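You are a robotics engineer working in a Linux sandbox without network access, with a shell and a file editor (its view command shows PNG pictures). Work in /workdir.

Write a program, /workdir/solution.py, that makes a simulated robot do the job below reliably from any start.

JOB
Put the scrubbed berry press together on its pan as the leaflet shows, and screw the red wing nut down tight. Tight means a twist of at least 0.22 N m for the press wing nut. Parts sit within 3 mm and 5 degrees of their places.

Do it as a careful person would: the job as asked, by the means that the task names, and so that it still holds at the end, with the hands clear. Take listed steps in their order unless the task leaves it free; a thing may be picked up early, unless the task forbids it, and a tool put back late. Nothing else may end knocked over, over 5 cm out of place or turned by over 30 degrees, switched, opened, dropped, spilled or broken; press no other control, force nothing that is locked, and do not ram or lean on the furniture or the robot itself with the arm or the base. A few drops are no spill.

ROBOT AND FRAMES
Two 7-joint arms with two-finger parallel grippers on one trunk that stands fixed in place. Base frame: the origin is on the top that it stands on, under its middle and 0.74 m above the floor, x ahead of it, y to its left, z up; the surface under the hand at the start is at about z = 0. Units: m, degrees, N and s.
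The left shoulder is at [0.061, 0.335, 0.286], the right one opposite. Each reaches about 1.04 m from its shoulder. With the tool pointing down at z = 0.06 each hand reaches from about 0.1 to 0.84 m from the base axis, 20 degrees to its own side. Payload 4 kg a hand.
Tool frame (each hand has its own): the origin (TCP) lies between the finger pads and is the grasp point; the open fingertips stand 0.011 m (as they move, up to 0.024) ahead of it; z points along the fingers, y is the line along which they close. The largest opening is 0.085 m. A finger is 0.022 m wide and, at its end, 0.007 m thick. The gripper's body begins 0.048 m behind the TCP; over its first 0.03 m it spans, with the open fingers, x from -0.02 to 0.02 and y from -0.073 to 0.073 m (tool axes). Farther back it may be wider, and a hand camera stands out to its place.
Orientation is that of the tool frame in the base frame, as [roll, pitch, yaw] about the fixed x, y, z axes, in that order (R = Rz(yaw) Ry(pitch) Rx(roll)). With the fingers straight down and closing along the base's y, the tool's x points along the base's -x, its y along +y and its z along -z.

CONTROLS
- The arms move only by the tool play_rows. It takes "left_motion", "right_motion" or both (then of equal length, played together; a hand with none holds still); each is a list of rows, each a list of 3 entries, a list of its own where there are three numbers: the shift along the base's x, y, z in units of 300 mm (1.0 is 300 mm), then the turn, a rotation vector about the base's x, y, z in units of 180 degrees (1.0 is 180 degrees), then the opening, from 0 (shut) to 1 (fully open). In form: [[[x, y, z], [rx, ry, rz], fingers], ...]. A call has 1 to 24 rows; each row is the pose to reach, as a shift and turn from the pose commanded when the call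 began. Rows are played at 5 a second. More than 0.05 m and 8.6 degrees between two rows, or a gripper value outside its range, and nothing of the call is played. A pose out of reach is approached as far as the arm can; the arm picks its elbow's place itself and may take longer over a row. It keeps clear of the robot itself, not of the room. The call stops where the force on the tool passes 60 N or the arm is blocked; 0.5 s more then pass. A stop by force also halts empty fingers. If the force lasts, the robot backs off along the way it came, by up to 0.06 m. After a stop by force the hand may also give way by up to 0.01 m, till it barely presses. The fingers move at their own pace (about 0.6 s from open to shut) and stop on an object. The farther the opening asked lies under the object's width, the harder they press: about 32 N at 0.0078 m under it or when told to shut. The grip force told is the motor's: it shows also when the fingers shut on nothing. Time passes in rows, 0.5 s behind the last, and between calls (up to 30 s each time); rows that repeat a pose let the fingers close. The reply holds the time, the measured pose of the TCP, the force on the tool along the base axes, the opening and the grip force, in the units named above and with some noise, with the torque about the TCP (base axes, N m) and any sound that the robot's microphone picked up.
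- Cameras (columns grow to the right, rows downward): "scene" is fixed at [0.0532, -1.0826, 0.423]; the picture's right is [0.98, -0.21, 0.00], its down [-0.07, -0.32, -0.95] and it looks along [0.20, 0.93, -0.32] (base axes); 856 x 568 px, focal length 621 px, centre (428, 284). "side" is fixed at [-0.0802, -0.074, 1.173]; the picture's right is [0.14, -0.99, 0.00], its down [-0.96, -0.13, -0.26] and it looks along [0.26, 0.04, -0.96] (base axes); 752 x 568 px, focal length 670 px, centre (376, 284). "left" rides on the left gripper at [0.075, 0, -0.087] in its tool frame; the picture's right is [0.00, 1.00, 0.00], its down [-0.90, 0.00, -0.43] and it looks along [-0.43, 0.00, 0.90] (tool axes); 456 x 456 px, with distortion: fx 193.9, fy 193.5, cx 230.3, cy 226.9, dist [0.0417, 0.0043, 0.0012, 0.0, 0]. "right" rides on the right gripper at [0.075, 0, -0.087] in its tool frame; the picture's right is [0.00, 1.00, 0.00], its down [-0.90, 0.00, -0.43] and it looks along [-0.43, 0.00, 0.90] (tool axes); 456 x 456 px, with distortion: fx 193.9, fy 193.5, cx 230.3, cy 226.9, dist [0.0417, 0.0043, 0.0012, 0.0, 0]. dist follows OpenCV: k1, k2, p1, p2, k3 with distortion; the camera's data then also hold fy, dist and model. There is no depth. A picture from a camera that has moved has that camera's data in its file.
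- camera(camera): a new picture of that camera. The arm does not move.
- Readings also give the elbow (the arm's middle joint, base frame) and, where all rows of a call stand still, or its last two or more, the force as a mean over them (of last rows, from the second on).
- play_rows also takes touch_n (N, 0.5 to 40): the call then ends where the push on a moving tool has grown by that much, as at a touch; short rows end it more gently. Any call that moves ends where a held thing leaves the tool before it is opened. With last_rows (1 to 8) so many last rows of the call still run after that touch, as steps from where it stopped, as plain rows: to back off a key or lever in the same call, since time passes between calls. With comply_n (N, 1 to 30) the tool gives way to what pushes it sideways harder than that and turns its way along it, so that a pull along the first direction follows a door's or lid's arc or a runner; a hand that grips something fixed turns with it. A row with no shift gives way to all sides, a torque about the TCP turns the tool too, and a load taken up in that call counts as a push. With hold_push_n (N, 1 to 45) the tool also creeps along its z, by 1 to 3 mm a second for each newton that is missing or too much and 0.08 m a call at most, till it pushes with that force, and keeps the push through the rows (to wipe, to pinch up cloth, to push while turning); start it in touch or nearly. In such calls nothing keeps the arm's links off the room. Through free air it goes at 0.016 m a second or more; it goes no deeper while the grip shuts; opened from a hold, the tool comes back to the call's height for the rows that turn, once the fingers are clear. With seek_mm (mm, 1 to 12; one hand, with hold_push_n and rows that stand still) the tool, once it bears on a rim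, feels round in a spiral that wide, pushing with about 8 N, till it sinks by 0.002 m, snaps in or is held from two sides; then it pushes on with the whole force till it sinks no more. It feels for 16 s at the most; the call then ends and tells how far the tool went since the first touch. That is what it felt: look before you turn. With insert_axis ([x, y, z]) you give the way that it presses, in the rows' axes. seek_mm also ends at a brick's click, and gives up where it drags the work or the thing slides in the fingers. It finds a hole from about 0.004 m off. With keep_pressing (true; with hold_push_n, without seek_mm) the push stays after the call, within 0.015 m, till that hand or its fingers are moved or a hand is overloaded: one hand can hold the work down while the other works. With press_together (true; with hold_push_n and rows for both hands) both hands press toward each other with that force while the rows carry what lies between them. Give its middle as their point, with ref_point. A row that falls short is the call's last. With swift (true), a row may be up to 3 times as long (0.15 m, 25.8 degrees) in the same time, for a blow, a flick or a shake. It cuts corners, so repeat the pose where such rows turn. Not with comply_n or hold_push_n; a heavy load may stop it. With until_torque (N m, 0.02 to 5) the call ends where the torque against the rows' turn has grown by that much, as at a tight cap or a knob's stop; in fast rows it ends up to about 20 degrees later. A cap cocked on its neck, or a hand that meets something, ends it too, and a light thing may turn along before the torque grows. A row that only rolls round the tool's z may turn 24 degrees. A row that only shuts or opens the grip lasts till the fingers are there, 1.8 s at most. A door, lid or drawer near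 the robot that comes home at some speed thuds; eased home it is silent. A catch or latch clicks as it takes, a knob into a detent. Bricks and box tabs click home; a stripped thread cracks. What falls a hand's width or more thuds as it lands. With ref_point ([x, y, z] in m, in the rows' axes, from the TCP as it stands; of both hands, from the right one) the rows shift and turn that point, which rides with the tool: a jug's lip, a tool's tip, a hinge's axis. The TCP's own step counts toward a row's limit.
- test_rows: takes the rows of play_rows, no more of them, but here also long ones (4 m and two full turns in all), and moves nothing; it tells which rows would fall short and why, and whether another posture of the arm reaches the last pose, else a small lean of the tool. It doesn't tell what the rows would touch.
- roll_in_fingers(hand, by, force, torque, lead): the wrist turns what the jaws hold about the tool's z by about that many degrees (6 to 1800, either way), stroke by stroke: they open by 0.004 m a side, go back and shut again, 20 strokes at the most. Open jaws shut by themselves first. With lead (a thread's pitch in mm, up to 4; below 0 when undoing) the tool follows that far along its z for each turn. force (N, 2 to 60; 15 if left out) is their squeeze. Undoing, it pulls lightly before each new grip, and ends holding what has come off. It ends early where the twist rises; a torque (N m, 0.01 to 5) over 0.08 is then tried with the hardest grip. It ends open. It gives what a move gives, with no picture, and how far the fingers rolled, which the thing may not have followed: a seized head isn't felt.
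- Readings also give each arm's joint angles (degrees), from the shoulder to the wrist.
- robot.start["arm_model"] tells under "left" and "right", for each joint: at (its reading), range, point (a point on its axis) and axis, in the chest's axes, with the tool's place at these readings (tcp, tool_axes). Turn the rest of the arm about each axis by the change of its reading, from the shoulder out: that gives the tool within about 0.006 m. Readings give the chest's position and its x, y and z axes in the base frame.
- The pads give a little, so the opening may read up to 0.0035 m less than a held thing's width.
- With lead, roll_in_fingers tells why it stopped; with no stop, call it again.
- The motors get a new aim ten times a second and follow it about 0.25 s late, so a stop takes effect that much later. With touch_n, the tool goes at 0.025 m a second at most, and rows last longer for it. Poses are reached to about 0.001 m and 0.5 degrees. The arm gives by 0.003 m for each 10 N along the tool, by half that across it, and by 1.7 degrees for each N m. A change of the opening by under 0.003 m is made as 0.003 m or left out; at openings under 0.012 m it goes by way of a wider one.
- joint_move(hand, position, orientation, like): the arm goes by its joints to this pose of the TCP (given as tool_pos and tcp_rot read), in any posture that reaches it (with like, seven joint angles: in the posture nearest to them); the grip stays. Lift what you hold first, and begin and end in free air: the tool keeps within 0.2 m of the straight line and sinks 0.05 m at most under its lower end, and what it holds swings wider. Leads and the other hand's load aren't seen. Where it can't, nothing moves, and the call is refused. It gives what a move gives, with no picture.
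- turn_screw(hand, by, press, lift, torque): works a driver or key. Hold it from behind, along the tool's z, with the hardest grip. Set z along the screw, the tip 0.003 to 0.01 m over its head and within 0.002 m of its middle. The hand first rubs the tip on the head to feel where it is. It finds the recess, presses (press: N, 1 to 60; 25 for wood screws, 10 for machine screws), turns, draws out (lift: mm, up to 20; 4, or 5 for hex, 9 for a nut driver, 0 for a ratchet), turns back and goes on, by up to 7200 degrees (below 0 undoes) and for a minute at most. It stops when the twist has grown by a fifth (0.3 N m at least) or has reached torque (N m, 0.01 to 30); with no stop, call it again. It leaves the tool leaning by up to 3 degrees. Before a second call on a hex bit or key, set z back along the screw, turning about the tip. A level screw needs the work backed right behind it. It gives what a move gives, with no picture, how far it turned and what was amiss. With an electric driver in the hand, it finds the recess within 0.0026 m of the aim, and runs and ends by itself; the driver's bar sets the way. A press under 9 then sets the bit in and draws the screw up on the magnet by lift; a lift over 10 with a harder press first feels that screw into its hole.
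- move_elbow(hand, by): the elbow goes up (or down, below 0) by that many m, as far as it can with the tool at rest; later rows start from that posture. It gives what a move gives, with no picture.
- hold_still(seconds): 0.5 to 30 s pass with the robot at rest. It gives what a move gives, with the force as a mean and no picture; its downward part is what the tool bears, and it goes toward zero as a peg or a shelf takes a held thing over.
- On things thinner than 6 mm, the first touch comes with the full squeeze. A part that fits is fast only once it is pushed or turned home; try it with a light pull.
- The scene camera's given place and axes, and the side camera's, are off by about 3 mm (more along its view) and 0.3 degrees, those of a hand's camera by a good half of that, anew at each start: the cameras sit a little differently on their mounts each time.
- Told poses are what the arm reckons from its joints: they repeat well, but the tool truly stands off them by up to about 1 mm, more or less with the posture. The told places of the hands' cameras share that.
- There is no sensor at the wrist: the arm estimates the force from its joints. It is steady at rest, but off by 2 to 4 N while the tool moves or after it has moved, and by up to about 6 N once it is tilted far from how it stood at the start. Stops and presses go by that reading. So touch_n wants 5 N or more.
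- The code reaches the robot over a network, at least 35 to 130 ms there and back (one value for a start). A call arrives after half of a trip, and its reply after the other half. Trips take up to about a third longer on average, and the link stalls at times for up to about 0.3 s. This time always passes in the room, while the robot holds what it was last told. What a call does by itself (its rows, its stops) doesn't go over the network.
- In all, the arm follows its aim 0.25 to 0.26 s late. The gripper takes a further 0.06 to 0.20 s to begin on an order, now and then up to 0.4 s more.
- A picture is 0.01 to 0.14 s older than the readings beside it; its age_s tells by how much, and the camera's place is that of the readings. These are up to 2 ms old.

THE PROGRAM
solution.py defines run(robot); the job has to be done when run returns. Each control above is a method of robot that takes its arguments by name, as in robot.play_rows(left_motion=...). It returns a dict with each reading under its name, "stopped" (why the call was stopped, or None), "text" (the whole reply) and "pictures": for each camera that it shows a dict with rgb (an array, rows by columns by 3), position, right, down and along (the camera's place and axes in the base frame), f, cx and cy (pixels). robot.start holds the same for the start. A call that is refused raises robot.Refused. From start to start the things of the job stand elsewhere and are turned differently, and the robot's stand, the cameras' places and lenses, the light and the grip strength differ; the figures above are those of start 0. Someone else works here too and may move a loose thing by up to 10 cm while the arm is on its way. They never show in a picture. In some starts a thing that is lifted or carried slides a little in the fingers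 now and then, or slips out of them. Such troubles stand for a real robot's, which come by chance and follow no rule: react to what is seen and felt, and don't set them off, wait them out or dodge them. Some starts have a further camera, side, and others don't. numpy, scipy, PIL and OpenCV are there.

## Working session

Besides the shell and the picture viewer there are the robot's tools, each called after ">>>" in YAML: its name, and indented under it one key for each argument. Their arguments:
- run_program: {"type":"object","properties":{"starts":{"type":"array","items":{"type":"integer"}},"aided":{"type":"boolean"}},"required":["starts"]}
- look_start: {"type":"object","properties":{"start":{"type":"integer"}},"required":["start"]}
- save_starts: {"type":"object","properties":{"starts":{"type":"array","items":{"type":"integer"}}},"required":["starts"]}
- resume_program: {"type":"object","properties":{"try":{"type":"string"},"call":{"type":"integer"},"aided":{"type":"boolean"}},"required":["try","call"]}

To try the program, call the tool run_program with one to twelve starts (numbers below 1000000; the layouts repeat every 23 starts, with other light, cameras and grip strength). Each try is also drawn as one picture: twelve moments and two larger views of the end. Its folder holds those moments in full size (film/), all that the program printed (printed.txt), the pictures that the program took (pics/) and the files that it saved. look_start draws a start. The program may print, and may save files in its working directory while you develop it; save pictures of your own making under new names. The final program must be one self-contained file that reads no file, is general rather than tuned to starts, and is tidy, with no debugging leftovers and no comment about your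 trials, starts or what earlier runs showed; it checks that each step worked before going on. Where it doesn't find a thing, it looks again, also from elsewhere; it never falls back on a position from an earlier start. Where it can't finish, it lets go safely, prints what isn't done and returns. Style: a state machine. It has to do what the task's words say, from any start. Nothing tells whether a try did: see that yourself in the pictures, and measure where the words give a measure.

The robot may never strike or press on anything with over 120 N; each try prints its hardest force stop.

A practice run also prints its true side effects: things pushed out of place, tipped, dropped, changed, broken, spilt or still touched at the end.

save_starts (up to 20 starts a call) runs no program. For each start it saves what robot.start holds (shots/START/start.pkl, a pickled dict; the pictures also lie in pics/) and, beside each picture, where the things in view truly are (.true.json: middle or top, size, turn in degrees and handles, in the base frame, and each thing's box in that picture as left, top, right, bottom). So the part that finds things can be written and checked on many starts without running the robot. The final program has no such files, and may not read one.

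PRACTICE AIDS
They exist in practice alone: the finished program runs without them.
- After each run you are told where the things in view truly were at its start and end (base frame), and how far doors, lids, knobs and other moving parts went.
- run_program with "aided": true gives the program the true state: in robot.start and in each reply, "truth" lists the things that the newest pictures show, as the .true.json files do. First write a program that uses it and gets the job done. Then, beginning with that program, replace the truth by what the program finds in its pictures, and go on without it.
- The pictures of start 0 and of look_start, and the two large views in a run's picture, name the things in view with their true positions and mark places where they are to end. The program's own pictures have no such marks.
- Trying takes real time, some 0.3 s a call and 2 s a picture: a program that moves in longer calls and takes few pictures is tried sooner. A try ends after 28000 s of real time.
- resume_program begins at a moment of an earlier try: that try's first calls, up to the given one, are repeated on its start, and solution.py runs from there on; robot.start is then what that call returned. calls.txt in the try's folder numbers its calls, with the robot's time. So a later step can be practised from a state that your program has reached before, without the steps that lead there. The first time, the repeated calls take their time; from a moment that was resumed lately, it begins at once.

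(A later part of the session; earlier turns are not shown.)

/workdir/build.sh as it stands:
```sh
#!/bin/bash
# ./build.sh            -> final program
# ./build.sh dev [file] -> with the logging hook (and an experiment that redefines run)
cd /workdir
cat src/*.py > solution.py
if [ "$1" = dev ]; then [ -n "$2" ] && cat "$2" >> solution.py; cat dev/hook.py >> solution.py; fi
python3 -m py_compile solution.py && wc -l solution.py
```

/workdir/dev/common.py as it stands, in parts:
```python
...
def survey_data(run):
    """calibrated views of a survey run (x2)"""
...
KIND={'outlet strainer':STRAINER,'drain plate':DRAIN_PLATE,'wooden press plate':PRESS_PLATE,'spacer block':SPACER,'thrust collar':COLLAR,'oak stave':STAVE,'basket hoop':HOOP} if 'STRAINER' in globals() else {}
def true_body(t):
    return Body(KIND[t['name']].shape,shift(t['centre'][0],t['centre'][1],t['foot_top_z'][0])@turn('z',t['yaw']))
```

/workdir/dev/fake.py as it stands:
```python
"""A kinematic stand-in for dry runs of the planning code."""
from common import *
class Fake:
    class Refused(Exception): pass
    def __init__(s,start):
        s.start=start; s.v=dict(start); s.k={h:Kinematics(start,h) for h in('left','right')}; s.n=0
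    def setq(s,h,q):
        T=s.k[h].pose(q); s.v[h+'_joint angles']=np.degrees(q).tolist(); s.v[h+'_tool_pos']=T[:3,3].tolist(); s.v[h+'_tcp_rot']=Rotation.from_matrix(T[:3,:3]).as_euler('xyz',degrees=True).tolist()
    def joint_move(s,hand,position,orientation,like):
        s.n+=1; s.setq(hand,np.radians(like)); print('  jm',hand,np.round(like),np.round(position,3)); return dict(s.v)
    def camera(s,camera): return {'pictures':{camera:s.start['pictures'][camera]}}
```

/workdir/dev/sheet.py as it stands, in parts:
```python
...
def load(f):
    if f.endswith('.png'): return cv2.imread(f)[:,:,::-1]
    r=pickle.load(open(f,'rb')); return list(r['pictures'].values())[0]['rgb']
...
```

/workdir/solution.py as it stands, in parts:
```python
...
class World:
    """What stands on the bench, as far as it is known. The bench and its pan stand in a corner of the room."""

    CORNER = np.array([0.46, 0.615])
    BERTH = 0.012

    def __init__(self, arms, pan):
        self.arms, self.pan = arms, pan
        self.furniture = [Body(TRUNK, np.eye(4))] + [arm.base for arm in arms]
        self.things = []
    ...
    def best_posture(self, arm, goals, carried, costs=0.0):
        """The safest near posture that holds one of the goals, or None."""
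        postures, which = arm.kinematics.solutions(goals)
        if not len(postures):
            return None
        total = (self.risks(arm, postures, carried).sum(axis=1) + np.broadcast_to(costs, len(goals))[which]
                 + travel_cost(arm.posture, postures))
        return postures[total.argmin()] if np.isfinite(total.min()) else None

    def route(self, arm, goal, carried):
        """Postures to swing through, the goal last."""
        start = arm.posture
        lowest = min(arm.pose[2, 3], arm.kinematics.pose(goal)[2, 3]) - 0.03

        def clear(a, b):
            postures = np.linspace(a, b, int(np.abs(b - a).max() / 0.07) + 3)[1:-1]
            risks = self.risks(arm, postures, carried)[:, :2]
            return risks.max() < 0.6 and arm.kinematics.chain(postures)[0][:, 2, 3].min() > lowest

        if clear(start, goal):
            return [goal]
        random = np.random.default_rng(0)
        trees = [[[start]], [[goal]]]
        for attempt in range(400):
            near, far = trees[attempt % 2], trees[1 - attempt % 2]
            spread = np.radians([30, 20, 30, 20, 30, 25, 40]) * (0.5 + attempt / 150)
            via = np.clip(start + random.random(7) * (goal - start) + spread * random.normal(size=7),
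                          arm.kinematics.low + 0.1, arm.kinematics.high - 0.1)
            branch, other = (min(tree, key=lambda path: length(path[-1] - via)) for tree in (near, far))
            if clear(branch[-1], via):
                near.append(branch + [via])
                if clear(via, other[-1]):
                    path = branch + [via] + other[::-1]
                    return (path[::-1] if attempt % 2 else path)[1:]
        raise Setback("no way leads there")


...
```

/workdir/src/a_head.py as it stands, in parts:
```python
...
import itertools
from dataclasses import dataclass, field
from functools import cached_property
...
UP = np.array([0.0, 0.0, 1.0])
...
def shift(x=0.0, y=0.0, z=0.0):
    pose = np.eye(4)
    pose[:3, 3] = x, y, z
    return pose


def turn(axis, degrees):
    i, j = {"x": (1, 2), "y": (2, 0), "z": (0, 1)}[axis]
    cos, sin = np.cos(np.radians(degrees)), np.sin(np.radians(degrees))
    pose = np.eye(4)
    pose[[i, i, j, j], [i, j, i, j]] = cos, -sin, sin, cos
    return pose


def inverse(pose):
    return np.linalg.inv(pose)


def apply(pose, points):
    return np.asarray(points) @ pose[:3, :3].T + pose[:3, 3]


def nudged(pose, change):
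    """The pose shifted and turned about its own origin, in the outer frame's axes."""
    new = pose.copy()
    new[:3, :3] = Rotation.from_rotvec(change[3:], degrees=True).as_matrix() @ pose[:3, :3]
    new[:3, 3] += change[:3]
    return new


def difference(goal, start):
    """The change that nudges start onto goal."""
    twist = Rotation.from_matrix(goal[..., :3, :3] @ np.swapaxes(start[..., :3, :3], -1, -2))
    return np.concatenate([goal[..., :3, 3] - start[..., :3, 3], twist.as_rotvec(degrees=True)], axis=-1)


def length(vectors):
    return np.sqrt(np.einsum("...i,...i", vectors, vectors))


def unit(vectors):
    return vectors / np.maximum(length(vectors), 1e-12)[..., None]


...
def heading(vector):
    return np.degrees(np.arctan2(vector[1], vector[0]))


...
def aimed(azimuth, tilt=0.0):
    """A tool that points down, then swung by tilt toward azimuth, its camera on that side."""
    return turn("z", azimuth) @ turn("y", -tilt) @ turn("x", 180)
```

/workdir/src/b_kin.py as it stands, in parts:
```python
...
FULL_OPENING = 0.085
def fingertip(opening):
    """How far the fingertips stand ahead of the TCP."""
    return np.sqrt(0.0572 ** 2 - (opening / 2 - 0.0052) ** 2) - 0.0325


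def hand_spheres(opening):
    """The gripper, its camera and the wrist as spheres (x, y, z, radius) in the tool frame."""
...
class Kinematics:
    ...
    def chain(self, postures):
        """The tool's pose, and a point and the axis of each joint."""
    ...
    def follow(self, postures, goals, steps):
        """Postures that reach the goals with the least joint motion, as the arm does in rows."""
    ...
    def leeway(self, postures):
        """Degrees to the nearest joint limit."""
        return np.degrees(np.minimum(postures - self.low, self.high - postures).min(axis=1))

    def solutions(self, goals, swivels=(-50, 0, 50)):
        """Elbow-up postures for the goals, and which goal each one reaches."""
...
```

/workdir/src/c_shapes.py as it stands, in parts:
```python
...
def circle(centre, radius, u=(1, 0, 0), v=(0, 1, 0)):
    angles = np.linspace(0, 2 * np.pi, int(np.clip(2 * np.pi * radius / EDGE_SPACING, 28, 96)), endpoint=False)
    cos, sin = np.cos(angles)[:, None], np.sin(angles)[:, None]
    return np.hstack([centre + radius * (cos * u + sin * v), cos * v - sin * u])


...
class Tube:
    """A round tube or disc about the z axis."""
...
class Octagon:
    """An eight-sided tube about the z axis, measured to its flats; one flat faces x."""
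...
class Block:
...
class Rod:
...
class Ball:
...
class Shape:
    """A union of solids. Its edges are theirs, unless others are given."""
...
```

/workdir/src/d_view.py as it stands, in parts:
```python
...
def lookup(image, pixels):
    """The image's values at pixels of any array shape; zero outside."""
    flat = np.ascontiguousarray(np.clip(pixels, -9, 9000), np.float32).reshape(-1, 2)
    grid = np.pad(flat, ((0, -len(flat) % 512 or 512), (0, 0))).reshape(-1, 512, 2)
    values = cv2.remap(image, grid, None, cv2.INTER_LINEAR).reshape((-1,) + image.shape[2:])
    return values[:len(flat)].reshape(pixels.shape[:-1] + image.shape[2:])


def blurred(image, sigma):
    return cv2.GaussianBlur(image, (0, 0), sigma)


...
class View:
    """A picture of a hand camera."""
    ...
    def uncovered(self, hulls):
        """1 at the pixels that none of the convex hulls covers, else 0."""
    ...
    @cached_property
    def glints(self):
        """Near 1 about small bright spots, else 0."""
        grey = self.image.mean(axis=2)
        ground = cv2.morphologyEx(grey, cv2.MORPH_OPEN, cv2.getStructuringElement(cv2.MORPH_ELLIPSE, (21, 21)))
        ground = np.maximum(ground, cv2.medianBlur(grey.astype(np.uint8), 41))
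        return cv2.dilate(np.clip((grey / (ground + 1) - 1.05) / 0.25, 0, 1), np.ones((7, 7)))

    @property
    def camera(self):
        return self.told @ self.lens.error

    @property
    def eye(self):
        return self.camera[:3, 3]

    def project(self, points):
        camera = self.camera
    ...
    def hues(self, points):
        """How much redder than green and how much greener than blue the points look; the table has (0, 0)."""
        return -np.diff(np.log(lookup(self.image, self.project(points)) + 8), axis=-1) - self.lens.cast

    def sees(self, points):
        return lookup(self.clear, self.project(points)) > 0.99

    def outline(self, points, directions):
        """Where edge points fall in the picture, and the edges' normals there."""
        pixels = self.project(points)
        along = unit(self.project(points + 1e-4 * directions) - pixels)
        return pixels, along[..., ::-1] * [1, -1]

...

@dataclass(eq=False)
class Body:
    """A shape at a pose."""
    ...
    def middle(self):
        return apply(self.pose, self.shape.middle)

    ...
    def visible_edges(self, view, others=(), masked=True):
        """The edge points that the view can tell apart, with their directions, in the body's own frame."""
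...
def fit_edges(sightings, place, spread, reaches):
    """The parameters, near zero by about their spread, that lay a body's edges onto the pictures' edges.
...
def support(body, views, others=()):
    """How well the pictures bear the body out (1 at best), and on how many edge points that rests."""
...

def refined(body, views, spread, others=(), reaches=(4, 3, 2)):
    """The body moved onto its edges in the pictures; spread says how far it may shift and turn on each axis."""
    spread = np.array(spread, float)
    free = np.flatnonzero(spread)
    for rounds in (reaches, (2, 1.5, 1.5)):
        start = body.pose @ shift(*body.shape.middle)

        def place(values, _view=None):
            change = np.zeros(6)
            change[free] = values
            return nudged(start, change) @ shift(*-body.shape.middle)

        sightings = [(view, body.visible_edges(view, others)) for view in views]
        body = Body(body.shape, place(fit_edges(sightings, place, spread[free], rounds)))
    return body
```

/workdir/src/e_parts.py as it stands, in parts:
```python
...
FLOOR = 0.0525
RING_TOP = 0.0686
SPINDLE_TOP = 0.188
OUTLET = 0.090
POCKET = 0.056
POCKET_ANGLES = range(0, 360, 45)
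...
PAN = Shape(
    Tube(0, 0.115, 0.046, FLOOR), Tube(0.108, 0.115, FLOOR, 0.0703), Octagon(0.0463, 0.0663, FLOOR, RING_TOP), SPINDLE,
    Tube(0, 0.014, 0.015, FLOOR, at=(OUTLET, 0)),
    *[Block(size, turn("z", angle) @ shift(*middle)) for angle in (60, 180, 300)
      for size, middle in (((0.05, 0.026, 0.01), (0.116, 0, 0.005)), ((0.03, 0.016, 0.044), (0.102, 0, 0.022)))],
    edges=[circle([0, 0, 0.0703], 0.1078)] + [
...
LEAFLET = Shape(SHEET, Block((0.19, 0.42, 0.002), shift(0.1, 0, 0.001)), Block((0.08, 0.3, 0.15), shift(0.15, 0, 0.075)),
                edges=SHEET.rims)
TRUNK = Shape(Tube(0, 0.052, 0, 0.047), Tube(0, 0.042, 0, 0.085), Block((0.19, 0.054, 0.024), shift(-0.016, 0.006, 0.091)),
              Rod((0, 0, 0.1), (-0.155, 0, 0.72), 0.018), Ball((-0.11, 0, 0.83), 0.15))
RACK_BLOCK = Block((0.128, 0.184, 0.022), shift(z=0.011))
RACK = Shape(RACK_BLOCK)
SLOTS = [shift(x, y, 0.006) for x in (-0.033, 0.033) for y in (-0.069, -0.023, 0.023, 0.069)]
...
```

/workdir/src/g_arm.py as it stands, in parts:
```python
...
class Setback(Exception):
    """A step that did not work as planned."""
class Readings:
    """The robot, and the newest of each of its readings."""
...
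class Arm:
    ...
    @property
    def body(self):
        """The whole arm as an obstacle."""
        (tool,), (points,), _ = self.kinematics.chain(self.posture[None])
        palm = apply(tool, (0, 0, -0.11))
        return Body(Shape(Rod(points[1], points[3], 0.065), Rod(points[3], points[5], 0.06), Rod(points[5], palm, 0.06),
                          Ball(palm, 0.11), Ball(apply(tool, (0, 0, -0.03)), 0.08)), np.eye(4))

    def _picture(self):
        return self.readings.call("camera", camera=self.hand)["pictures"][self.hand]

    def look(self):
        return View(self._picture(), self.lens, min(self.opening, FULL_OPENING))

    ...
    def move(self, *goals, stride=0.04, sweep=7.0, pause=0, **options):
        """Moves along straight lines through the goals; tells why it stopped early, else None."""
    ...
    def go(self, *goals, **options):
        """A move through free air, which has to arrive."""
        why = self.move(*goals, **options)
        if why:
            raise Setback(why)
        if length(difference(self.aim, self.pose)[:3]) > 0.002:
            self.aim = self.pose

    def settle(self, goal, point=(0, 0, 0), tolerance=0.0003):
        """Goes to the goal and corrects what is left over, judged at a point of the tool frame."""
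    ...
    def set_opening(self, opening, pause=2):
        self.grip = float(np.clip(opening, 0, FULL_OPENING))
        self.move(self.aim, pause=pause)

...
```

```bash
cd /workdir
python3 - <<'E'
p='src/e_parts.py'; s=open(p).read()
i=s.index('@dataclass(eq=False)\nclass Kind')
s=s[:i]+'''def grips(width, lowest, depth, tilts, at=(0.0, 0.0), azimuths=(0,)):
    """Tool poses on a part, the best first, tilted about the closing line.

    The pads reach down to lowest, and their point depth behind the fingertips lies over the point at.
    """
    heights = lowest + depth * np.cos(np.radians(tilts)) + 0.011 * np.abs(np.sin(np.radians(tilts)))
    return [shift(*at, height) @ aimed(azimuth, tilt) @ shift(z=depth - fingertip(width))
            for tilt, height in zip(tilts, heights) for azimuth in azimuths]


@dataclass(eq=False)
class Kind:
    """A kind of thing. Its hue is as View.hues gives it; a turn by period about its z axis leaves it the same."""
    name: str
    shape: Shape
    hue: tuple
    period: int = 0
    width: float = 0.0
    grips: list = ()

    @property
    def turns(self):
        return np.array([turn("z", angle) for angle in range(0, 360, self.period or 15)])


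METAL = (0.0, 0.0)
STRAINER = Kind(
    "strainer", Shape(Tube(0, 0.0095, 0, 0.012), Tube(0, 0.0145, 0.012, 0.014), Tube(0, 0.0125, 0.014, 0.035)),
    METAL, 0, 0.025, grips(0.025, 0.0165, 0.01, (0, 20, -20, 40, 55)))
DRAIN_PLATE = Kind(
    "drain plate", Shape(Tube(0.00775, 0.045, 0, 0.003), Tube(0.00775, 0.0115, 0.003, 0.02)),
    METAL, 0, 0.023, grips(0.023, 0.004, 0.009, (50, 56, -42)))
PRESS_PLATE = Kind(
    "press plate", Shape(Tube(0.0125, 0.045, 0, 0.016), Tube(0.0125, 0.025, 0.016, 0.03)),
    (0.15, 0.17), 0, 0.05, grips(0.05, 0.017, 0.01, (40, 50, -38)))
SPACER = Kind(
    "spacer", Shape(Tube(0.00775, 0.027, 0, 0.022)),
    (0.26, 0.21), 0, 0.054, grips(0.054, 0.002, 0.01, (40, 25, 50, 0, -35)))
STAVE = Kind(
    "stave", Shape(Block((0.036, 0.01, 0.095), shift(z=0.0475))),
    (0.2, 0.29), 180, 0.01, grips(0.01, 0.077, 0.009, (0,)) + grips(0.01, 0.072, 0.01, (20, -20, 35, -35, 50)))
HOOP = Kind(
    "hoop", Shape(Octagon(0.053, 0.065, 0.015, 0.018), Octagon(0.062, 0.065, 0, 0.015),
                  *[Block((0.004, 0.03, 0.026), shift(x, 0, 0.031)) for x in (-0.063, 0.063)]),
    METAL, 180, 0.004, grips(0.004, 0.021, 0.011, (0, 20, -20, 35, -35), (0.063, 0), (90, -90)))
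COLLAR = Kind(
    "collar", Shape(Tube(0.00775, 0.022, 0, 0.01)),
    (0.24, 0.9), 0, 0.044, grips(0.044, 0.001, 0.005, (0,)) + grips(0.044, 0.001, 0.012, (35, 50, -35)))
NUT = Kind(
    "wing nut", Shape(Tube(0.0075, 0.0155, 0, 0.03),
                      *[Rod((side * 0.016, 0, 0.021), (side * 0.045, 0, 0.021), 0.0055) for side in (-1, 1)],
                      *[Ball((side * 0.05, 0, 0.021), 0.0095) for side in (-1, 1)]),
    (0.8, 0.08), 180, 0.031, grips(0.031, 0.008, 0.01, (0,)))
FULL_RACK = Kind(
    "stave rack", Shape(RACK_BLOCK, *[Block((0.036, 0.01, 0.095), slot @ shift(z=0.0475)) for slot in SLOTS],
                        edges=[edge for edge in RACK_BLOCK.rims if edge[:, 2].min() > 0.02]), (0.19, 0.24), 180)


@dataclass(eq=False)
class Seat:
    """Where a part belongs, in the pan's frame, and the height at which its underside first meets its guide."""
    kind: Kind
    pose: np.ndarray
    entry: float
    any_turn: bool = False


STAVE_TOP = FLOOR + 0.095
SEATS = [Seat(STRAINER, shift(OUTLET, 0, FLOOR - 0.012), FLOOR),
         Seat(DRAIN_PLATE, shift(z=FLOOR), SPINDLE_TOP),
         Seat(PRESS_PLATE, shift(z=FLOOR + 0.003), SPINDLE_TOP),
         *[Seat(SPACER, shift(z=FLOOR + 0.033 + 0.022 * below), SPINDLE_TOP) for below in range(3)],
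         *[Seat(STAVE, turn("z", angle) @ shift(POCKET, 0, FLOOR) @ turn("z", 90), RING_TOP) for angle in POCKET_ANGLES],
         Seat(HOOP, shift(z=STAVE_TOP - 0.015) @ turn("z", 90), STAVE_TOP),
         Seat(COLLAR, shift(z=FLOOR + 0.099), SPINDLE_TOP),
         Seat(NUT, shift(z=FLOOR + 0.109), SPINDLE_TOP, any_turn=True)]
'''
open(p,'w').write(s)

p='src/d_view.py'; s=open(p).read()
i=s.index('def refined(')
s=s[:i]+'''def refined(body, views, spread, others=(), reaches=(4, 3, 2), axes=np.eye(3)):
    """The body moved onto its edges in the pictures; spread says how far it may shift and turn on each axis."""
    spread = np.array(spread, float)
    free = np.flatnonzero(spread)
    for rounds in (reaches, (2, 1.5, 1.5)):
        start = body.pose @ shift(*body.shape.middle)

        def place(values, _view=None):
            change = np.zeros(6)
            change[free] = values
            return nudged(start, (change.reshape(2, 3) @ axes.T).ravel()) @ shift(*-body.shape.middle)

        sightings = [(view, body.visible_edges(view, others)) for view in views]
        body = Body(body.shape, place(fit_edges(sightings, place, spread[free], rounds)))
    return body
'''
open(p,'w').write(s)
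E
cat > src/f_find.py <<'E'


# ---------------------------------------------------------------- finding things

def grid(centre, half, spacing, z=0.0):
    """Points of a level square or oblong about centre."""
    steps = [np.arange(-count, count + 1) * spacing for count in np.round(np.broadcast_to(half, 2) / spacing)]
    return np.stack(np.meshgrid(centre[0] + steps[0], centre[1] + steps[1], [z], indexing="ij"), axis=-1)[:, :, 0]


def best_placement(shape, poses, half, spacing, views, others=(), axes=np.eye(3)):
    """The body that fits the pictures best, of those at the poses or up to half off them along the first two axes."""
    offsets = grid((0, 0), half, spacing).reshape(-1, 1, 3) @ axes.T
    line_maps = [blurred(view.lines, max(1.0, 0.5 * spacing * view.focal[0] / length(view.eye - poses[0][:3, 3])))
                 for view in views]
    best_score, best = -np.inf, None
    for pose in poses:
        total, count = np.zeros(len(offsets)), np.full(len(offsets), 30.0)
        for view, lines in zip(views, line_maps):
            edges = Body(shape, pose).visible_edges(view, others, masked=False)
            edges = edges[::len(edges) // 100 + 1]
            points = apply(pose, edges[:, :3])
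            x, y = view.outline(points, edges[:, 3:] @ pose[:3, :3].T)[1].T
            pixels = view.project(points + offsets)
            found, clear = lookup(lines, pixels), lookup(view.clear, pixels)
            total += ((found[..., 0] * (x * x - y * y) + found[..., 1] * 2 * x * y) * clear).sum(axis=1)
            count += clear.sum(axis=1)
        scores = total / count
        if scores.max() > best_score:
            best_score, best = scores.max(), Body(shape, shift(*offsets[scores.argmax(), 0]) @ pose)
    return best


def nearest_views(point, views, count=6):
    return sorted((view for view in views if view.sees(point)), key=lambda view: length(view.eye - point))[:count]


def learn_cast(view):
    """Takes the colour of the bare table, which fills most of the view, as neutral."""
    points = grid((0.28, view.eye[1]), (0.26, 0.4), 0.01).reshape(-1, 3)
    view.lens.cast = view.lens.cast + np.median(view.hues(points[view.sees(points)]), axis=0)


def find_pan(views):
    """The pan with its outlet on any of the ring's flats, or None."""
    points = grid((0.35, 0.0), (0.4, 0.7), 0.005, 0.06)
    votes = sum(view.sees(points) * np.where(view.hues(points)[..., 0] < -0.12, 1.0, -1.0) for view in views)
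    disc = length(grid((0, 0), 0.14, 0.005))
    kernel = np.select([disc < 0.11, (disc > 0.125) & (disc < 0.14)], [1.0, -1.0])
    match = cv2.filter2D(np.sign(votes), -1, kernel, borderType=cv2.BORDER_CONSTANT)
    x, y, _ = points[np.unravel_index(match.argmax(), match.shape)]
    pan = best_placement(PAN, [shift(x, y) @ turn("z", angle) for angle in range(160, 205, 5)], 0.033, 0.003, views)
    pan = refined(pan, views, (0.005, 0.005, 0, 0, 0, 4))
    score, count = support(pan, views)
    return pan if score > 0.3 and count > 150 else None


def calibrate(lens, pan, views):
    """Learns the camera's mounting error from views of the pan from several sides; gives the pan's pose."""
    for reaches in ((4, 4, 3, 3, 2), (2, 1.5, 1.5)):
        def moved(values, start=pan.pose):
            return nudged(start, [values[0], values[1], 0, 0, 0, values[2]])

        def place(values, view):
            return view.camera @ inverse(nudged(np.eye(4), values[3:])) @ inverse(view.camera) @ moved(values)

        found = fit_edges([(view, pan.visible_edges(view)) for view in views], place,
                          (0.004, 0.004, 3, 0.002, 0.002, 0.003, 0.05, 0.05, 0.1), reaches)
        pan, lens.error = Body(PAN, moved(found)), lens.error @ nudged(np.eye(4), found[3:])
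    return pan


def facing_outlet(pan, views):
    """The pan turned so that its x axis points to the hole in its floor, or None."""
    hole = Shape(Tube(0, 0.01, FLOOR - 0.001, FLOOR), edges=[circle([0, 0, FLOOR], 0.0105)])
    poses = [pan.pose @ turn("z", angle) for angle in POCKET_ANGLES]
    scores = np.array([support(Body(hole, pose @ shift(OUTLET)), views, [pan])[0] for pose in poses])
    return Body(PAN, poses[scores.argmax()]) if scores.max() > 0.2 + np.sort(scores)[-2] else None


def find_leaflet(views, pan):
    """The leaflet on its stand behind the pan, or None."""
    centre = pan.pose[:3, 3] + [0.22, 0, 0]
    views = nearest_views(centre, views, 8)
    poses = [shift(*centre) @ turn("z", angle) for angle in range(-15, 16, 3)]
    leaflet = best_placement(LEAFLET, poses, (0.12, 0.36), 0.01, views)
    leaflet = refined(leaflet, views, (0.01, 0.01, 0, 0, 0, 3), reaches=(6, 4, 3))
    return leaflet if support(leaflet, views)[0] > 0.5 else None


def likeness(kind, views, cells, others):
    """In what share of the views each cell looks like the kind. Metal is as grey as the bench, but not blank."""
    votes, count = np.zeros(cells.shape[:2]), np.full(cells.shape[:2], 0.3)
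    for view in views:
        pixels = view.project(cells)
        free = view.uncovered(apply(body.pose, hull) for body in others for hull in body.shape.hulls)
        weight = lookup(view.clear * free, pixels) * np.clip(unit(view.eye - cells)[..., 2] * 2 - 0.8, 0, 1)
        alike = length(view.hues(cells) - kind.hue) < 0.06 + 0.2 * length(np.array(kind.hue))
        if kind.hue == METAL:
            alike = alike * lookup(view.glints if kind is STRAINER else view.busy, pixels)
        votes += weight * alike
        count += weight
    return votes / count


def candidates(kind, views, centre, half, others, count):
    """The likeliest bodies of the kind that stand on the bench about centre, each with its score; the best first."""
    shape, spacing = kind.shape, 0.004
    cells = grid(centre, half, spacing, 0.034 if kind is STRAINER else min(shape.middle[2], 0.02))
    radius = length(shape.points[:, :2]).max()
    inside = length(grid((0, 0), 1.5 * radius + 0.008, spacing)) < radius
    kernel = inside / inside.sum() - 0.5 * ~inside / (~inside).sum()
    match = cv2.filter2D(likeness(kind, views, cells, others), -1, kernel, borderType=cv2.BORDER_CONSTANT)
    found = []
    while len(found) < count and match.max() > 0.03:
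        peak, cell = match.max(), cells[np.unravel_index(match.argmax(), match.shape)]
        match[length(cells - cell) < 1.3 * radius + 0.01] = 0
        near = nearest_views(cell, views)
        poses = [shift(*cell[:2]) @ turn("z", angle) for angle in range(0, kind.period or 1, 9)]
        body = best_placement(shape, poses, 0.012 + radius / 5, 0.003, near, others)
        body = refined(body, near, (0.004, 0.004, 0, 0, 0, 5 * bool(kind.period)), others)
        found.append((support(body, near, others)[0] + 0.3 * peak, body))
    return sorted(found, key=lambda pair: -pair[0])


def measured_in_hand(body, view, pad):
    """The held body as the view shows it: it may have slid along the pads, and turned about their point pad."""
    axes = view.tool[:3, :3]
    poses = [view.tool @ shift(*pad) @ turn("y", angle) @ inverse(view.tool @ shift(*pad)) @ body.pose
             for angle in (0, -5, 5, -10, 10)]
    spread = (0.004, 0.0007, 0.004, 0.3, 3, 0.3)
    tries = [body, best_placement(body.shape, poses, 0.01, 0.002, [view], axes=axes[:, [0, 2, 1]])]
    tries = [refined(start, [view], spread, axes=axes) for start in tries]
    scores = [support(found, [view])[0] for found in tries]
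    best = int(scores[1] > scores[0] + 0.04)
    return tries[best], scores[best]
E
python3 - <<'E'
p='/workdir/src/g_arm.py'; s=open(p).read()
i=s.index('    @property\n    def body(self):'); j=s.index('    def _picture(self):')
s=s[:i]+'''    def body(self):
        """The whole arm, as it stands now, as an obstacle."""
        (tool,), (points,), _ = self.kinematics.chain(self.posture[None])
        palm = apply(tool, (0, 0, -0.11))
        return Body(Shape(Rod(points[1], points[3], 0.065), Rod(points[3], points[5], 0.06), Rod(points[5], palm, 0.06),
                          Ball(palm, 0.11), Ball(apply(tool, (0, 0, -0.03)), 0.08)), np.eye(4))

'''+s[j:]
open(p,'w').write(s)
E
cat > src/h_world.py <<'E'


# ---------------------------------------------------------------- planning

HOVER = 0.31
RISES = np.array([0, 0.012, 0.025, 0.04, 0.06, 0.085, 0.115, 0.15, 0.2, 1.0])


def tightness(room):
    """From 0 with ample room to 1 with none left; infinite where room lacks."""
    return np.where(room > 0, np.exp(-np.abs(room)), np.inf)


def travel_cost(posture, postures):
    return 0.06 * np.abs(postures - posture) @ [1, 1, 1, 1, 1, 1, 0.5]


@dataclass(eq=False)
class Way:
    """A path between a tool pose and the free air above it: straight up, or slanting back toward the wrist."""
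    end: np.ndarray
    slanting: bool
    cost: float = 0.0
    top: np.ndarray = None

    def at(self, rise):
        rise = min(rise, HOVER - self.end[2, 3])
        back = self.slanting * np.interp(rise, (0.006, 0.04, 0.25), (0, 0.04, 0.09))
        return shift(*(rise * UP - back * unit(self.end[:3, 0] * [1, 1, 0]))) @ self.end

    def between(self, start, stop):
        """The poses to go through from one rise to another."""
        corners = [rise for rise in (0.006, 0.04) if self.slanting and min(start, stop) < rise < max(start, stop)]
        return [self.at(rise) for rise in sorted(corners, reverse=stop < start) + [stop]]


class World:
    """What stands on the bench, as far as it is known. The bench and its pan stand in a corner of the room."""

    CORNER = np.array([0.46, 0.615])
    BERTH = 0.012

    def __init__(self, arms, pan):
        self.pan = pan
        self.furniture = [Body(TRUNK, np.eye(4))] + [arm.base for arm in arms]
        self.resting = {arm: arm.body() for arm in arms}
        self.things = []

    def occluders(self, *but):
        return [body for body in (self.pan, *self.furniture, *self.things) if body not in but]

    def gaps(self, spheres, arm, ignore=()):
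        """How much room each set of spheres has. What is no part of the job gets a wider berth."""
        centres, radii = spheres[..., :3], spheres[..., 3]
        nearest = (self.pan.pose[:2, 3] + self.CORNER - centres[..., :2]).min(axis=-1) - self.BERTH
        wide = self.furniture + [body for other, body in self.resting.items() if other is not arm]
        for body in (*wide, self.pan, *self.things):
            if body not in ignore:
                distance = body.distance(centres, radii + 0.06) - (self.BERTH if body in wide else 0.0005)
                nearest = np.minimum(nearest, distance)
        return np.where((centres[..., 2] > 1.3 * radii - 0.002).all(axis=-1), (nearest - radii).min(axis=-1), -1.0)

    def hand_risk(self, arm, tools, carried, ignore=()):
        spheres = np.broadcast_to(carried, tools.shape[:-2] + carried.shape).copy()
        spheres[..., :3] = carried[:, :3] @ np.swapaxes(tools[..., :3, :3], -1, -2) + tools[..., None, :3, 3]
        return tightness(self.gaps(spheres, arm, ignore) / 0.008)

    def link_risk(self, arm, postures):
        hand, links = arm.kinematics.spheres(postures, hand_spheres(FULL_OPENING)[::3])
        own = length(hand[:, :, None, :3] - links[:, None, :4, :3]) - hand[:, :, None, 3] - links[:, None, :4, 3]
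        return tightness(np.minimum(self.gaps(links, arm, [arm.base]), own.min(axis=(1, 2))) / 0.025)

    def posture_risk(self, arm, postures):
        straight_wrist = np.exp(-np.abs(postures[:, 5]) / 0.25)
        return self.link_risk(arm, postures) + tightness((arm.kinematics.leeway(postures) - 3) / 10) + straight_wrist

    def best_posture(self, arm, goals, carried):
        """The safest near posture that holds one of the goals, or None."""
        postures, which = arm.kinematics.solutions(goals)
        if not len(postures):
            return None
        costs = (self.hand_risk(arm, goals, carried)[which] + self.posture_risk(arm, postures)
                 + travel_cost(arm.posture, postures))
        return postures[costs.argmin()] if np.isfinite(costs.min()) else None

    def best_way(self, arm, ways, loads, start):
        """The best of the ways for an arm that comes from the posture start, or None.

        Each load is a set of spheres that ride with the tool, and the bodies that it may touch.
        """
        paths = np.array([[way.at(rise) for rise in RISES] for way in ways])
        costs = np.array([way.cost + 0.3 * way.slanting for way in ways])
        costs += np.max([self.hand_risk(arm, paths, *load).max(axis=1) for load in loads], axis=0)
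        free = np.flatnonzero(np.isfinite(costs))
        if not len(free):
            return None
        postures, which = arm.kinematics.solutions(paths[free, 0])
        if not len(postures):
            return None
        which, risks = free[which], self.posture_risk(arm, postures)
        for goals in paths[which][:, [3, 5, 7, 8, 9]].swapaxes(0, 1):
            before, postures = postures, arm.kinematics.follow(postures, goals, 3)
            smooth = arm.kinematics.reaches(postures, goals) & (np.abs(postures - before).max(axis=1) < 0.7)
            risks = np.maximum(risks, np.where(smooth, self.posture_risk(arm, postures), np.inf))
        costs = costs[which] + risks + travel_cost(start, postures)
        best = costs.argmin()
        return replace(ways[which[best]], cost=costs[best], top=postures[best]) if np.isfinite(costs[best]) else None

    def route(self, arm, goal, carried):
        """Postures to swing through, the goal last."""
        kinematics, ends = arm.kinematics, np.array([arm.posture, goal])

        def risks(postures):
            tools = kinematics.chain(postures)[0]
            return np.maximum(self.hand_risk(arm, tools, carried), self.link_risk(arm, postures)), tools[:, 2, 3]

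        bearable, heights = risks(ends)
        bearable, lowest = np.clip(bearable.max() + 0.1, 0.4, 1.0), heights.min() - 0.03

        def clear(a, b):
            risk, heights = risks(np.linspace(a, b, int(np.abs(b - a).max() / 0.07) + 3)[1:-1])
            return risk.max() <= bearable and heights.min() > lowest

        if clear(*ends):
            return [goal]
        random = np.random.default_rng(0)
        trees = [[[ends[0]]], [[goal]]]
        for attempt in range(400):
            near, far = trees[attempt % 2], trees[1 - attempt % 2]
            spread = np.radians([30, 20, 30, 20, 30, 25, 40]) * (0.4 + attempt / 150)
            via = np.clip(ends[0] + random.random(7) * (goal - ends[0]) + spread * random.normal(size=7),
                          kinematics.low + 0.1, kinematics.high - 0.1)
            branch, other = (min(tree, key=lambda path: length(path[-1] - via)) for tree in (near, far))
            if clear(branch[-1], via):
                near.append(branch + [via])
                if clear(via, other[-1]):
                    path = branch + [via] + other[::-1]
                    return (path[::-1] if attempt % 2 else path)[1:]
        raise Setback("no way leads there")
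E
sed -i 's/from dataclasses import dataclass, field/from dataclasses import dataclass, field, replace/' src/a_head.py
cat > src/j_job.py <<'E'


# ---------------------------------------------------------------- the job

TOUCH = 8.0


@dataclass(eq=False)
class Part(Body):
    kind: Kind = None
    seat: Seat = None

    def spheres(self, hold):
        """The part as spheres in the frame of the tool, which has the pose hold in the part's frame."""
        points = self.shape.points[::len(self.shape.points) // 90 + 1] * [1, 1, 0.95] + [0, 0, 0.001]
        return np.pad(apply(inverse(hold), points), ((0, 0), (0, 1)), constant_values=0.001)


class Job:
    def __init__(self, robot):
        self.readings = Readings(robot)
        self.arms = [Arm(self.readings, hand) for hand in ("left", "right")]
        self.parked = {}
        self.active = None
        self.parts = []

    # ------------------------------------------------------------ getting about

    def travel(self, arm, posture, carried):
        if self.active not in (None, arm):
            self.park(self.active)
        self.active = arm
        for via in self.world.route(arm, posture, carried):
            arm.swing(via)

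    def park(self, arm):
        hand = hand_spheres(FULL_OPENING)
        if arm not in self.parked:
            y = arm.side * max(0.3, arm.side * self.world.pan.pose[1, 3] + 0.43)
            goals = np.array([shift(0.3, y, 0.42) @ aimed(azimuth) for azimuth in range(0, 360, 30)])
            self.parked[arm] = self.world.best_posture(arm, goals, hand)
        self.travel(arm, self.parked[arm], hand)
        self.world.resting[arm], self.active = arm.body(), None

    def look_from(self, arm, eye, azimuths=range(0, 360, 30), tilts=(10, 25)):
        goals = np.array([aimed(azimuth, tilt) for azimuth in azimuths for tilt in tilts])
        goals[:, :3, 3] = eye - goals[:, :3, :3] @ arm.lens.mount[:3, 3]
        hand = hand_spheres(FULL_OPENING)
        posture = self.world.best_posture(arm, goals, hand)
        if posture is None:
            return []
        self.travel(arm, posture, hand)
        return [arm.look()]

    # ------------------------------------------------------------ the survey

    def survey(self):
        views = [arm.first_view for arm in self.arms]
        for view in views:
            learn_cast(view)
        self.world = world = World(self.arms, find_pan(views))
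        centre = world.pan.pose[:3, 3]
        unknown = Body(Shape(Block((0.25, 0.9, 0.27), shift(0.34, 0.1, 0.135))), shift(*centre))
        world.furniture.append(unknown)
        self.park(self.arms[1])
        views, self.pans = [], {}
        for arm in self.arms:
            outward, near = heading(centre - arm.kinematics.shoulder), []
            for swing, tilt, height, back in ((-110, 0, 0.33, 0.06), (-40, 15, 0.4, 0), (40, 0, 0.33, 0.06), (110, 15, 0.4, 0)):
                azimuth = outward + swing * arm.side
                eye = centre + apply(turn("z", azimuth), (back, 0, height))
                near += self.look_from(arm, eye, azimuth + np.array([-10, 0, 10]), [tilt])
            self.pans[arm] = facing_outlet(calibrate(arm.lens, world.pan, near), near)
            world.pan = self.pans[arm]
            views += near
            for x, y in ((-0.15, 0.2), (0.1, 0.2), (0.13, 0.42), (-0.07, 0.45)):
                views += self.look_from(arm, centre + [x, arm.side * y, 0.42])
        world.furniture.remove(unknown)
        world.furniture.append(find_leaflet(views, world.pan))
        for kind, count in ((FULL_RACK, 1), (PRESS_PLATE, 1), (NUT, 1), (COLLAR, 1), (SPACER, 3), (HOOP, 1),
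                            (DRAIN_PLATE, 1), (STRAINER, 1)):
            found = candidates(kind, views, centre + [0.04, 0, 0], (0.4, 0.6), world.occluders(), count + 2)[:count]
            print(kind.name, [(round(score, 2), body.pose[:2, 3]) for score, body in found])
            if kind is FULL_RACK:
                self.rack = Body(RACK, found[0][1].pose)
                world.things.append(self.rack)
                parts = [Part(STAVE.shape, self.rack.pose @ slot, STAVE) for slot in SLOTS]
            else:
                parts = [Part(kind.shape, body.pose, kind) for _, body in found]
            self.parts += parts
            world.things += parts

    # ------------------------------------------------------------ picking and placing

    def way_to_seat(self, arm, seat, hold, start):
        turns = STRAINER.turns if seat.any_turn else seat.kind.turns
        ways = [Way(end, False) for end in self.world.pan.pose @ seat.pose @ turns @ hold]
        return self.world.best_way(arm, ways, [(hand_spheres(seat.kind.width + 0.008), ())], start)

    def plan(self, part, seat):
        kind, options = part.kind, []
        for rank, hold in enumerate(kind.grips):
            for arm in self.arms:
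                ways = [Way(end, slanting) for end in part.pose @ kind.turns @ hold
                        for slanting in ((False,) if kind is STAVE else (False, True))]
                loads = [(hand_spheres(kind.width + 0.02), ()), (part.spheres(hold), (part, self.rack) if kind is STAVE else (part,))]
                there = self.world.best_way(arm, ways, loads, arm.posture)
                back = there and self.way_to_seat(arm, seat, hold, there.top)
                if back:
                    cost = there.cost + back.cost + 0.1 * rank + 0.3 * (arm is not self.active)
                    options.append((cost, arm, there, rank, back.cost))
        print("plan", kind.name, [(round(o[0], 2), o[1].hand[0], o[3], int(o[2].slanting), round(o[4], 2)) for o in sorted(options, key=lambda o: o[0])[:5]])
        if not options:
            raise Setback(f"no grip on the {kind.name}")
        return min(options, key=lambda option: option[0])[1:3]

    def locate(self, part, view):
        others = self.world.occluders(part)
        spread = (0.003, 0.003, 0, 0, 0, 3 * bool(part.kind.period))
        found = refined(part, [view], spread, others)
        score, count = support(found, [view], others)
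        print("locate", part.kind.name, difference(found.pose, part.pose) * [1e3, 1e3, 1e3, 1, 1, 1], round(score, 2), count)
        part.pose = found.pose

    def pick(self, part, arm, way):
        kind, hold = part.kind, inverse(part.pose) @ way.end
        self.travel(arm, way.top, hand_spheres(FULL_OPENING))
        rise = max(0.05, 0.135 - way.end[2, 3])
        arm.grip = FULL_OPENING
        arm.go(*way.between(1, rise), pause=1)
        self.locate(part, arm.look())
        way.end, arm.grip = part.pose @ hold, kind.width + 0.02
        arm.go(way.at(rise), pause=2)
        arm.go(*way.between(rise, 0), stride=0.005, touch_n=TOUCH)
        self.locate(part, arm.look())
        way.end = part.pose @ hold
        arm.settle(way.end)
        arm.set_opening(0)
        if abs(arm.opening - kind.width) > 0.004:
            raise Setback(f"the {kind.name} is not between the fingers")
        self.hold = inverse(part.pose) @ arm.pose
        self.world.things.remove(part)
        arm.go(*way.between(0, 0.04), stride=0.01)
        arm.go(*way.between(0.04, 1))

    def measure(self, part, arm):
        """Takes the held part's place in the hand, and the pan's place, from one picture."""
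        view = arm.look()
        expected = Body(part.shape, view.tool @ inverse(self.hold))
        held, score = measured_in_hand(expected, view, (0, 0, fingertip(part.kind.width) - 0.01))
        others = self.world.things + [held]
        pan = refined(self.pans[arm], [view], (0.0005, 0.0005, 0, 0, 0, 0.1), others, reaches=(2.5, 2))
        change = difference(held.pose, expected.pose).reshape(2, 3) @ view.tool[:3, :3]
        print("measure", part.kind.name, change.ravel() * [1e3, 1e3, 1e3, 1, 1, 1], round(score, 2), "pan",
              difference(pan.pose, self.pans[arm].pose)[[0, 1, 5]] * [1e3, 1e3, 1], np.round(support(pan, [view], others), 2))
        self.hold = inverse(held.pose) @ view.tool
        return pan

    def bring(self, part, arm, seat):
        """Brings the held part to just over its guide; gives the way down to its seat."""
        way = self.way_to_seat(arm, seat, self.hold, arm.posture)
        if not way:
            raise Setback(f"no way to the seat of the {part.kind.name}")
        self.travel(arm, way.top, np.vstack([hand_spheres(part.kind.width), part.spheres(self.hold)]))
        place = inverse(self.world.pan.pose) @ way.end @ inverse(self.hold)
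        rise = seat.entry - seat.pose[2, 3] + 0.022
        arm.go(way.at(rise + 0.02), pause=1)
        for rise in (rise, rise - 0.012):
            way.end = self.measure(part, arm).pose @ place @ self.hold
            arm.settle(way.at(rise), inverse(self.hold)[:3, 3])
        return way

    def place(self, part, arm, seat):
        way = self.bring(part, arm, seat)
        left = difference(way.end, arm.pose)[2]
        why = arm.move(shift(z=left - 0.006) @ arm.aim, stride=0.004, touch_n=TOUCH)
        short = arm.pose[2, 3] - way.end[2, 3]
        print("insert", part.kind.name, "short", round(short * 1000, 1), why, arm.force)
        if short > 0.004:
            arm.look()
            raise Setback(f"the {part.kind.name} did not go home")
        part.pose, part.seat = way.end @ inverse(self.hold), seat
        arm.set_opening(part.kind.width + 0.008)
        self.world.things.append(part)
        arm.go(way.at(0.04), stride=0.01)
        arm.grip = min(part.kind.width + 0.03, FULL_OPENING)
        arm.go(way.at(1))
        arm.look()

    def run(self):
        self.survey()
        for seat in SEATS[:-1]:
            part = next(part for part in self.parts if part.kind is seat.kind and not part.seat)
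            arm, way = self.plan(part, seat)
            self.pick(part, arm, way)
            self.place(part, arm, seat)


def run(robot):
    Job(robot).run()
E
cat > /tmp/t.py <<'E'
import sys; sys.path.insert(0,'/workdir/dev')
from fake import *
import pickle
for s in range(int(sys.argv[1]),23,2):
    st=pickle.load(open(f'/workdir/shots/{s}/start.pkl','rb')); f=Fake(st); f.joint_move_=f.joint_move
    import io,contextlib
    j=Job(f); views=[a.first_view for a in j.arms]
    for v in views: learn_cast(v)
    j.world=w=World(j.arms,find_pan(views)); lf=find_leaflet(views,w.pan)
    if lf: w.furniture.append(lf)
    tr=json.load(open(f'/workdir/shots/{s}/pics/000_left.true.json'))['things']
    j.parts=[Part(KIND[t['name']].shape,true_body(t).pose,KIND[t['name']]) for t in tr]
    S=[p for p in j.parts if p.kind is STAVE]; p=S[0].pose.copy(); p[:3,3]=np.mean([b.pose[:3,3] for b in S],0)*[1,1,0]; j.rack=Body(RACK,p)
    w.things+=j.parts+[j.rack]; line=f'{s} lf={lf is not None} '; t0=time.time()
    with contextlib.redirect_stdout(io.StringIO()) as buf:
        j.park(j.arms[1]); j.park(j.arms[0])
    for seat in SEATS[:-1]:
        part=next(p for p in j.parts if p.kind is seat.kind and not p.seat)
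        with contextlib.redirect_stdout(io.StringIO()) as buf:
            try:
                arm,way=j.plan(part,seat); j.travel(arm,way.top,hand_spheres(.085)); hold=inverse(part.pose)@way.end
                w.things.remove(part); back=j.way_to_seat(arm,seat,hold,arm.posture); j.travel(arm,back.top,np.vstack([hand_spheres(part.kind.width),part.spheres(hold)])); w.things.append(part); ok=True
            except Setback as e: ok=str(e)
        o=eval(buf.getvalue().split('\n')[0].split(' ',1)[1][len(seat.kind.name):])
        line+=f'{seat.kind.name[:3]}:'+(f'{o[0][0]:.1f}{o[0][1]}{o[0][2]}{"s"*o[0][3]} ' if ok is True else f'[{ok}] ')
        part.seat=seat; part.pose=w.pan.pose@seat.pose
    print(line,f.n,round(time.time()-t0),flush=True)
E
python3 /tmp/t.py 0 > /tmp/o0 2>&1 & python3 /tmp/t.py 1 > /tmp/o1 2>&1; wait; cat /tmp/o0 /tmp/o1
```

```text
0 lf=True str:1.8l0 dra:1.8l0 pre:1.6r0 spa:1.1r0 spa:1.2r0 spa:1.2r0 sta:2.0r2 sta:1.9r1 sta:1.9r1 sta:2.0l0 sta:1.9l2 sta:1.9l0 sta:1.7l0 sta:1.6l0 hoo:2.1l4 col:2.1l1  52 11
2 lf=True str:[no grip on the strainer] dra:2.0r0 pre:1.3r0 spa:1.1r0 spa:1.2r0 spa:1.1r0 sta:2.2r3 sta:1.7r3 sta:1.8r3 sta:1.9l1 sta:2.0r1 sta:1.6r1 sta:1.8r1 sta:1.8r3 hoo:2.1l0 col:2.0l1  50 11
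4 lf=True str:2.4r2 dra:1.8r0 pre:1.2r0 spa:1.0r0 spa:1.4r0s spa:1.2r0 sta:2.2l2 sta:1.8l2 sta:1.7l1 sta:1.5l1 sta:1.9l1 sta:1.9l0 sta:1.6l1 sta:1.7l3 hoo:1.8l3 col:1.7l0  48 12
6 lf=True str:2.9l1 dra:2.1l2 pre:1.8r0 spa:1.8r0s spa:1.4r0 spa:1.1r0 sta:[no grip on the stave] sta:1.6r1 sta:1.8r1 sta:1.8r1 sta:1.6r1 sta:1.6r1 sta:1.6r1 sta:1.7r1 hoo:2.1l0 col:1.7l1  47 11
8 lf=True str:2.0l0 dra:[no grip on the drain plate] pre:1.6r0 spa:1.1r0 spa:1.1r0 spa:1.9l1s sta:[no grip on the stave] sta:2.6r3 sta:1.8r1 sta:2.2r2 sta:1.8r1 sta:1.8r1 sta:1.7r1 sta:1.9r1 hoo:2.0l1 col:1.6l1  51 11
10 lf=True str:2.2l1 dra:2.4l2 pre:1.6r0 spa:1.1r0 spa:1.3r0 spa:1.6r0 sta:2.1r1 sta:1.9r1 sta:2.0r2 sta:2.0r2 sta:1.5r0 sta:1.7r0 sta:1.8r1 sta:1.9r0 hoo:2.2l0 col:1.8r1  57 12
12 lf=True str:1.9l0 dra:2.0l2 pre:1.6r0 spa:1.0r0 spa:1.8r1s spa:1.4r0 sta:2.0r2 sta:1.8r1 sta:1.7r1 sta:1.8r0 sta:1.6r0 sta:1.6r0 sta:1.6r0 sta:[no grip on the stave] hoo:2.3l2 col:1.8r1  50 11
14 lf=True str:2.1r0 dra:1.8r0 pre:1.2r0 spa:1.2r0 spa:1.2r0 spa:2.1l3 sta:[no grip on the stave] sta:2.5l4 sta:2.0l4 sta:2.0l4 sta:2.4l2 sta:2.2r1 sta:1.7r1 sta:1.8r0 hoo:2.1l0 col:1.9r1  57 11
16 lf=True str:3.0l1s dra:1.9l2 pre:1.6r0 spa:[no grip on the spacer] spa:1.1r0 spa:1.4r1 sta:2.1r1 sta:1.8r1 sta:1.9r1 sta:2.0r1 sta:1.6r0 sta:1.6r0 sta:1.7r1 sta:1.9r0 hoo:3.0l2 col:1.6l1  49 12
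18 lf=True str:2.4l0s dra:[no grip on the drain plate] pre:1.5r0 spa:1.1r0 spa:1.3r0 spa:1.2r0 sta:2.1r2 sta:1.7r1 sta:1.8r1 sta:1.9l1 sta:2.0l2 sta:1.9l0 sta:1.7l2 sta:1.6l1 hoo:1.7l0 col:1.8r1  51 13
20 lf=True str:2.5r1 dra:1.8r0 pre:1.3r0 spa:1.0r0 spa:1.1r0 spa:1.3r0 sta:2.0r1 sta:1.7r3 sta:2.0r3 sta:2.0l1 sta:2.1r1 sta:1.6r1 sta:1.7r1 sta:1.7r1 hoo:2.0l0 col:1.8l1  53 14
22 lf=True str:2.1l0 dra:2.8r0s pre:1.5r0 spa:1.2r0 spa:1.4r0 spa:1.2r0 sta:1.9r0 sta:1.9r0 sta:1.7r1 sta:2.0r1 sta:1.6r0 sta:1.6r0 sta:1.6r0 sta:1.8r0 hoo:2.1l1 col:1.6l1  62 14
1 lf=True str:2.3l1 dra:2.0l2 pre:1.8r0 spa:1.3r1 spa:1.8r0s spa:1.2r0 sta:2.1r0 sta:2.0r0 sta:2.1r1 sta:2.1l2 sta:2.4l0 sta:1.9l0 sta:1.7l2 sta:1.7l2 hoo:2.0l4 col:1.9r1  59 11
3 lf=True str:2.2r0 dra:2.9r2s pre:1.5r0 spa:1.4r0 spa:1.5r1 spa:1.3r0 sta:2.1r1 sta:1.8r1 sta:1.8r1 sta:1.9l0 sta:1.7l0 sta:1.6l0 sta:1.7l0 sta:1.6l0 hoo:2.0l2 col:1.6l0  54 11
5 lf=True str:1.9r0 dra:2.2r0s pre:1.3r0 spa:1.2r0 spa:2.4l1 spa:1.4l1 sta:2.1l3 sta:2.0l0 sta:1.7l1 sta:1.6l1 sta:1.8l1 sta:1.9l0 sta:1.6l2 sta:1.7l3 hoo:2.3l4 col:1.5l0  51 11
7 lf=True str:2.0l0 dra:2.4l2 pre:1.8r0 spa:1.2r0 spa:1.1r0 spa:1.2r0 sta:1.9r0 sta:1.8r1 sta:1.7r1 sta:1.9r0 sta:[no grip on the stave] sta:1.7r0 sta:1.6r0 sta:1.8r0 hoo:2.3l2 col:1.7l1  52 11
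9 lf=True str:2.6l1s dra:2.0l2 pre:1.6l0 spa:1.7r1 spa:1.6l1 spa:1.7r0 sta:1.8r0 sta:1.7r0 sta:1.8r1 sta:2.1r1 sta:1.6r0 sta:1.6r0 sta:1.6r0 sta:1.7r0 hoo:2.1l1 col:1.9r1  61 12
11 lf=True str:2.0l0 dra:2.6r0s pre:1.2r0 spa:2.1l1 spa:1.6l0s spa:1.3l0 sta:2.1l2 sta:2.0l2 sta:1.9l2 sta:1.8l2 sta:1.9l0 sta:1.8l0 sta:1.6l2 sta:1.7l0 hoo:2.0l4 col:2.2r1s  49 11
13 lf=True str:2.2r1 dra:2.1r0s pre:1.2r0 spa:1.2r1 spa:1.3r0 spa:1.2r0 sta:3.3l4 sta:2.1r1 sta:1.8r1 sta:1.9r1 sta:1.7r1 sta:1.6r1 sta:1.5r1 sta:1.7r1 hoo:2.4l4 col:1.6l1  52 12
15 lf=True str:2.0r0 dra:[no grip on the drain plate] pre:1.6r0 spa:1.3r0 spa:1.2r0 spa:1.1r0 sta:2.1r1 sta:1.9r1 sta:1.8r1 sta:2.0r1 sta:1.7r0 sta:1.6r1 sta:1.6r1 sta:1.9r1 hoo:2.8l3 col:1.6l1  50 12
17 lf=True str:1.8r0 dra:2.0r0s pre:1.7r0s spa:1.1r0 spa:1.1r0 spa:1.2r0 sta:2.2r3 sta:1.7r3 sta:2.0r3 sta:1.9l1 sta:2.1r3 sta:1.7r3 sta:2.1l2 sta:1.9l1 hoo:1.9l0 col:1.7l1  55 13
19 lf=True str:1.9r0 dra:1.8r0 pre:1.4r0 spa:1.0r0 spa:1.1r0 spa:1.4r1 sta:2.5l4 sta:2.4l2 sta:2.0l1 sta:1.7l3 sta:2.5l5 sta:2.3r3 sta:2.3r1 sta:1.8r3 hoo:2.2l0 col:1.7l1  62 13
21 lf=True str:2.6r1s dra:2.0r2 pre:1.4r0 spa:1.5r0 spa:1.2r0 spa:1.5r1 sta:2.2r2 sta:1.8r3 sta:1.8r1 sta:1.9l1 sta:2.1r1 sta:1.5r1 sta:1.7r1 sta:2.0l0 hoo:1.7l0 col:1.6l1  62 13
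```

```bash
cd /workdir; ./build.sh dev
```

```text
1324 solution.py
```

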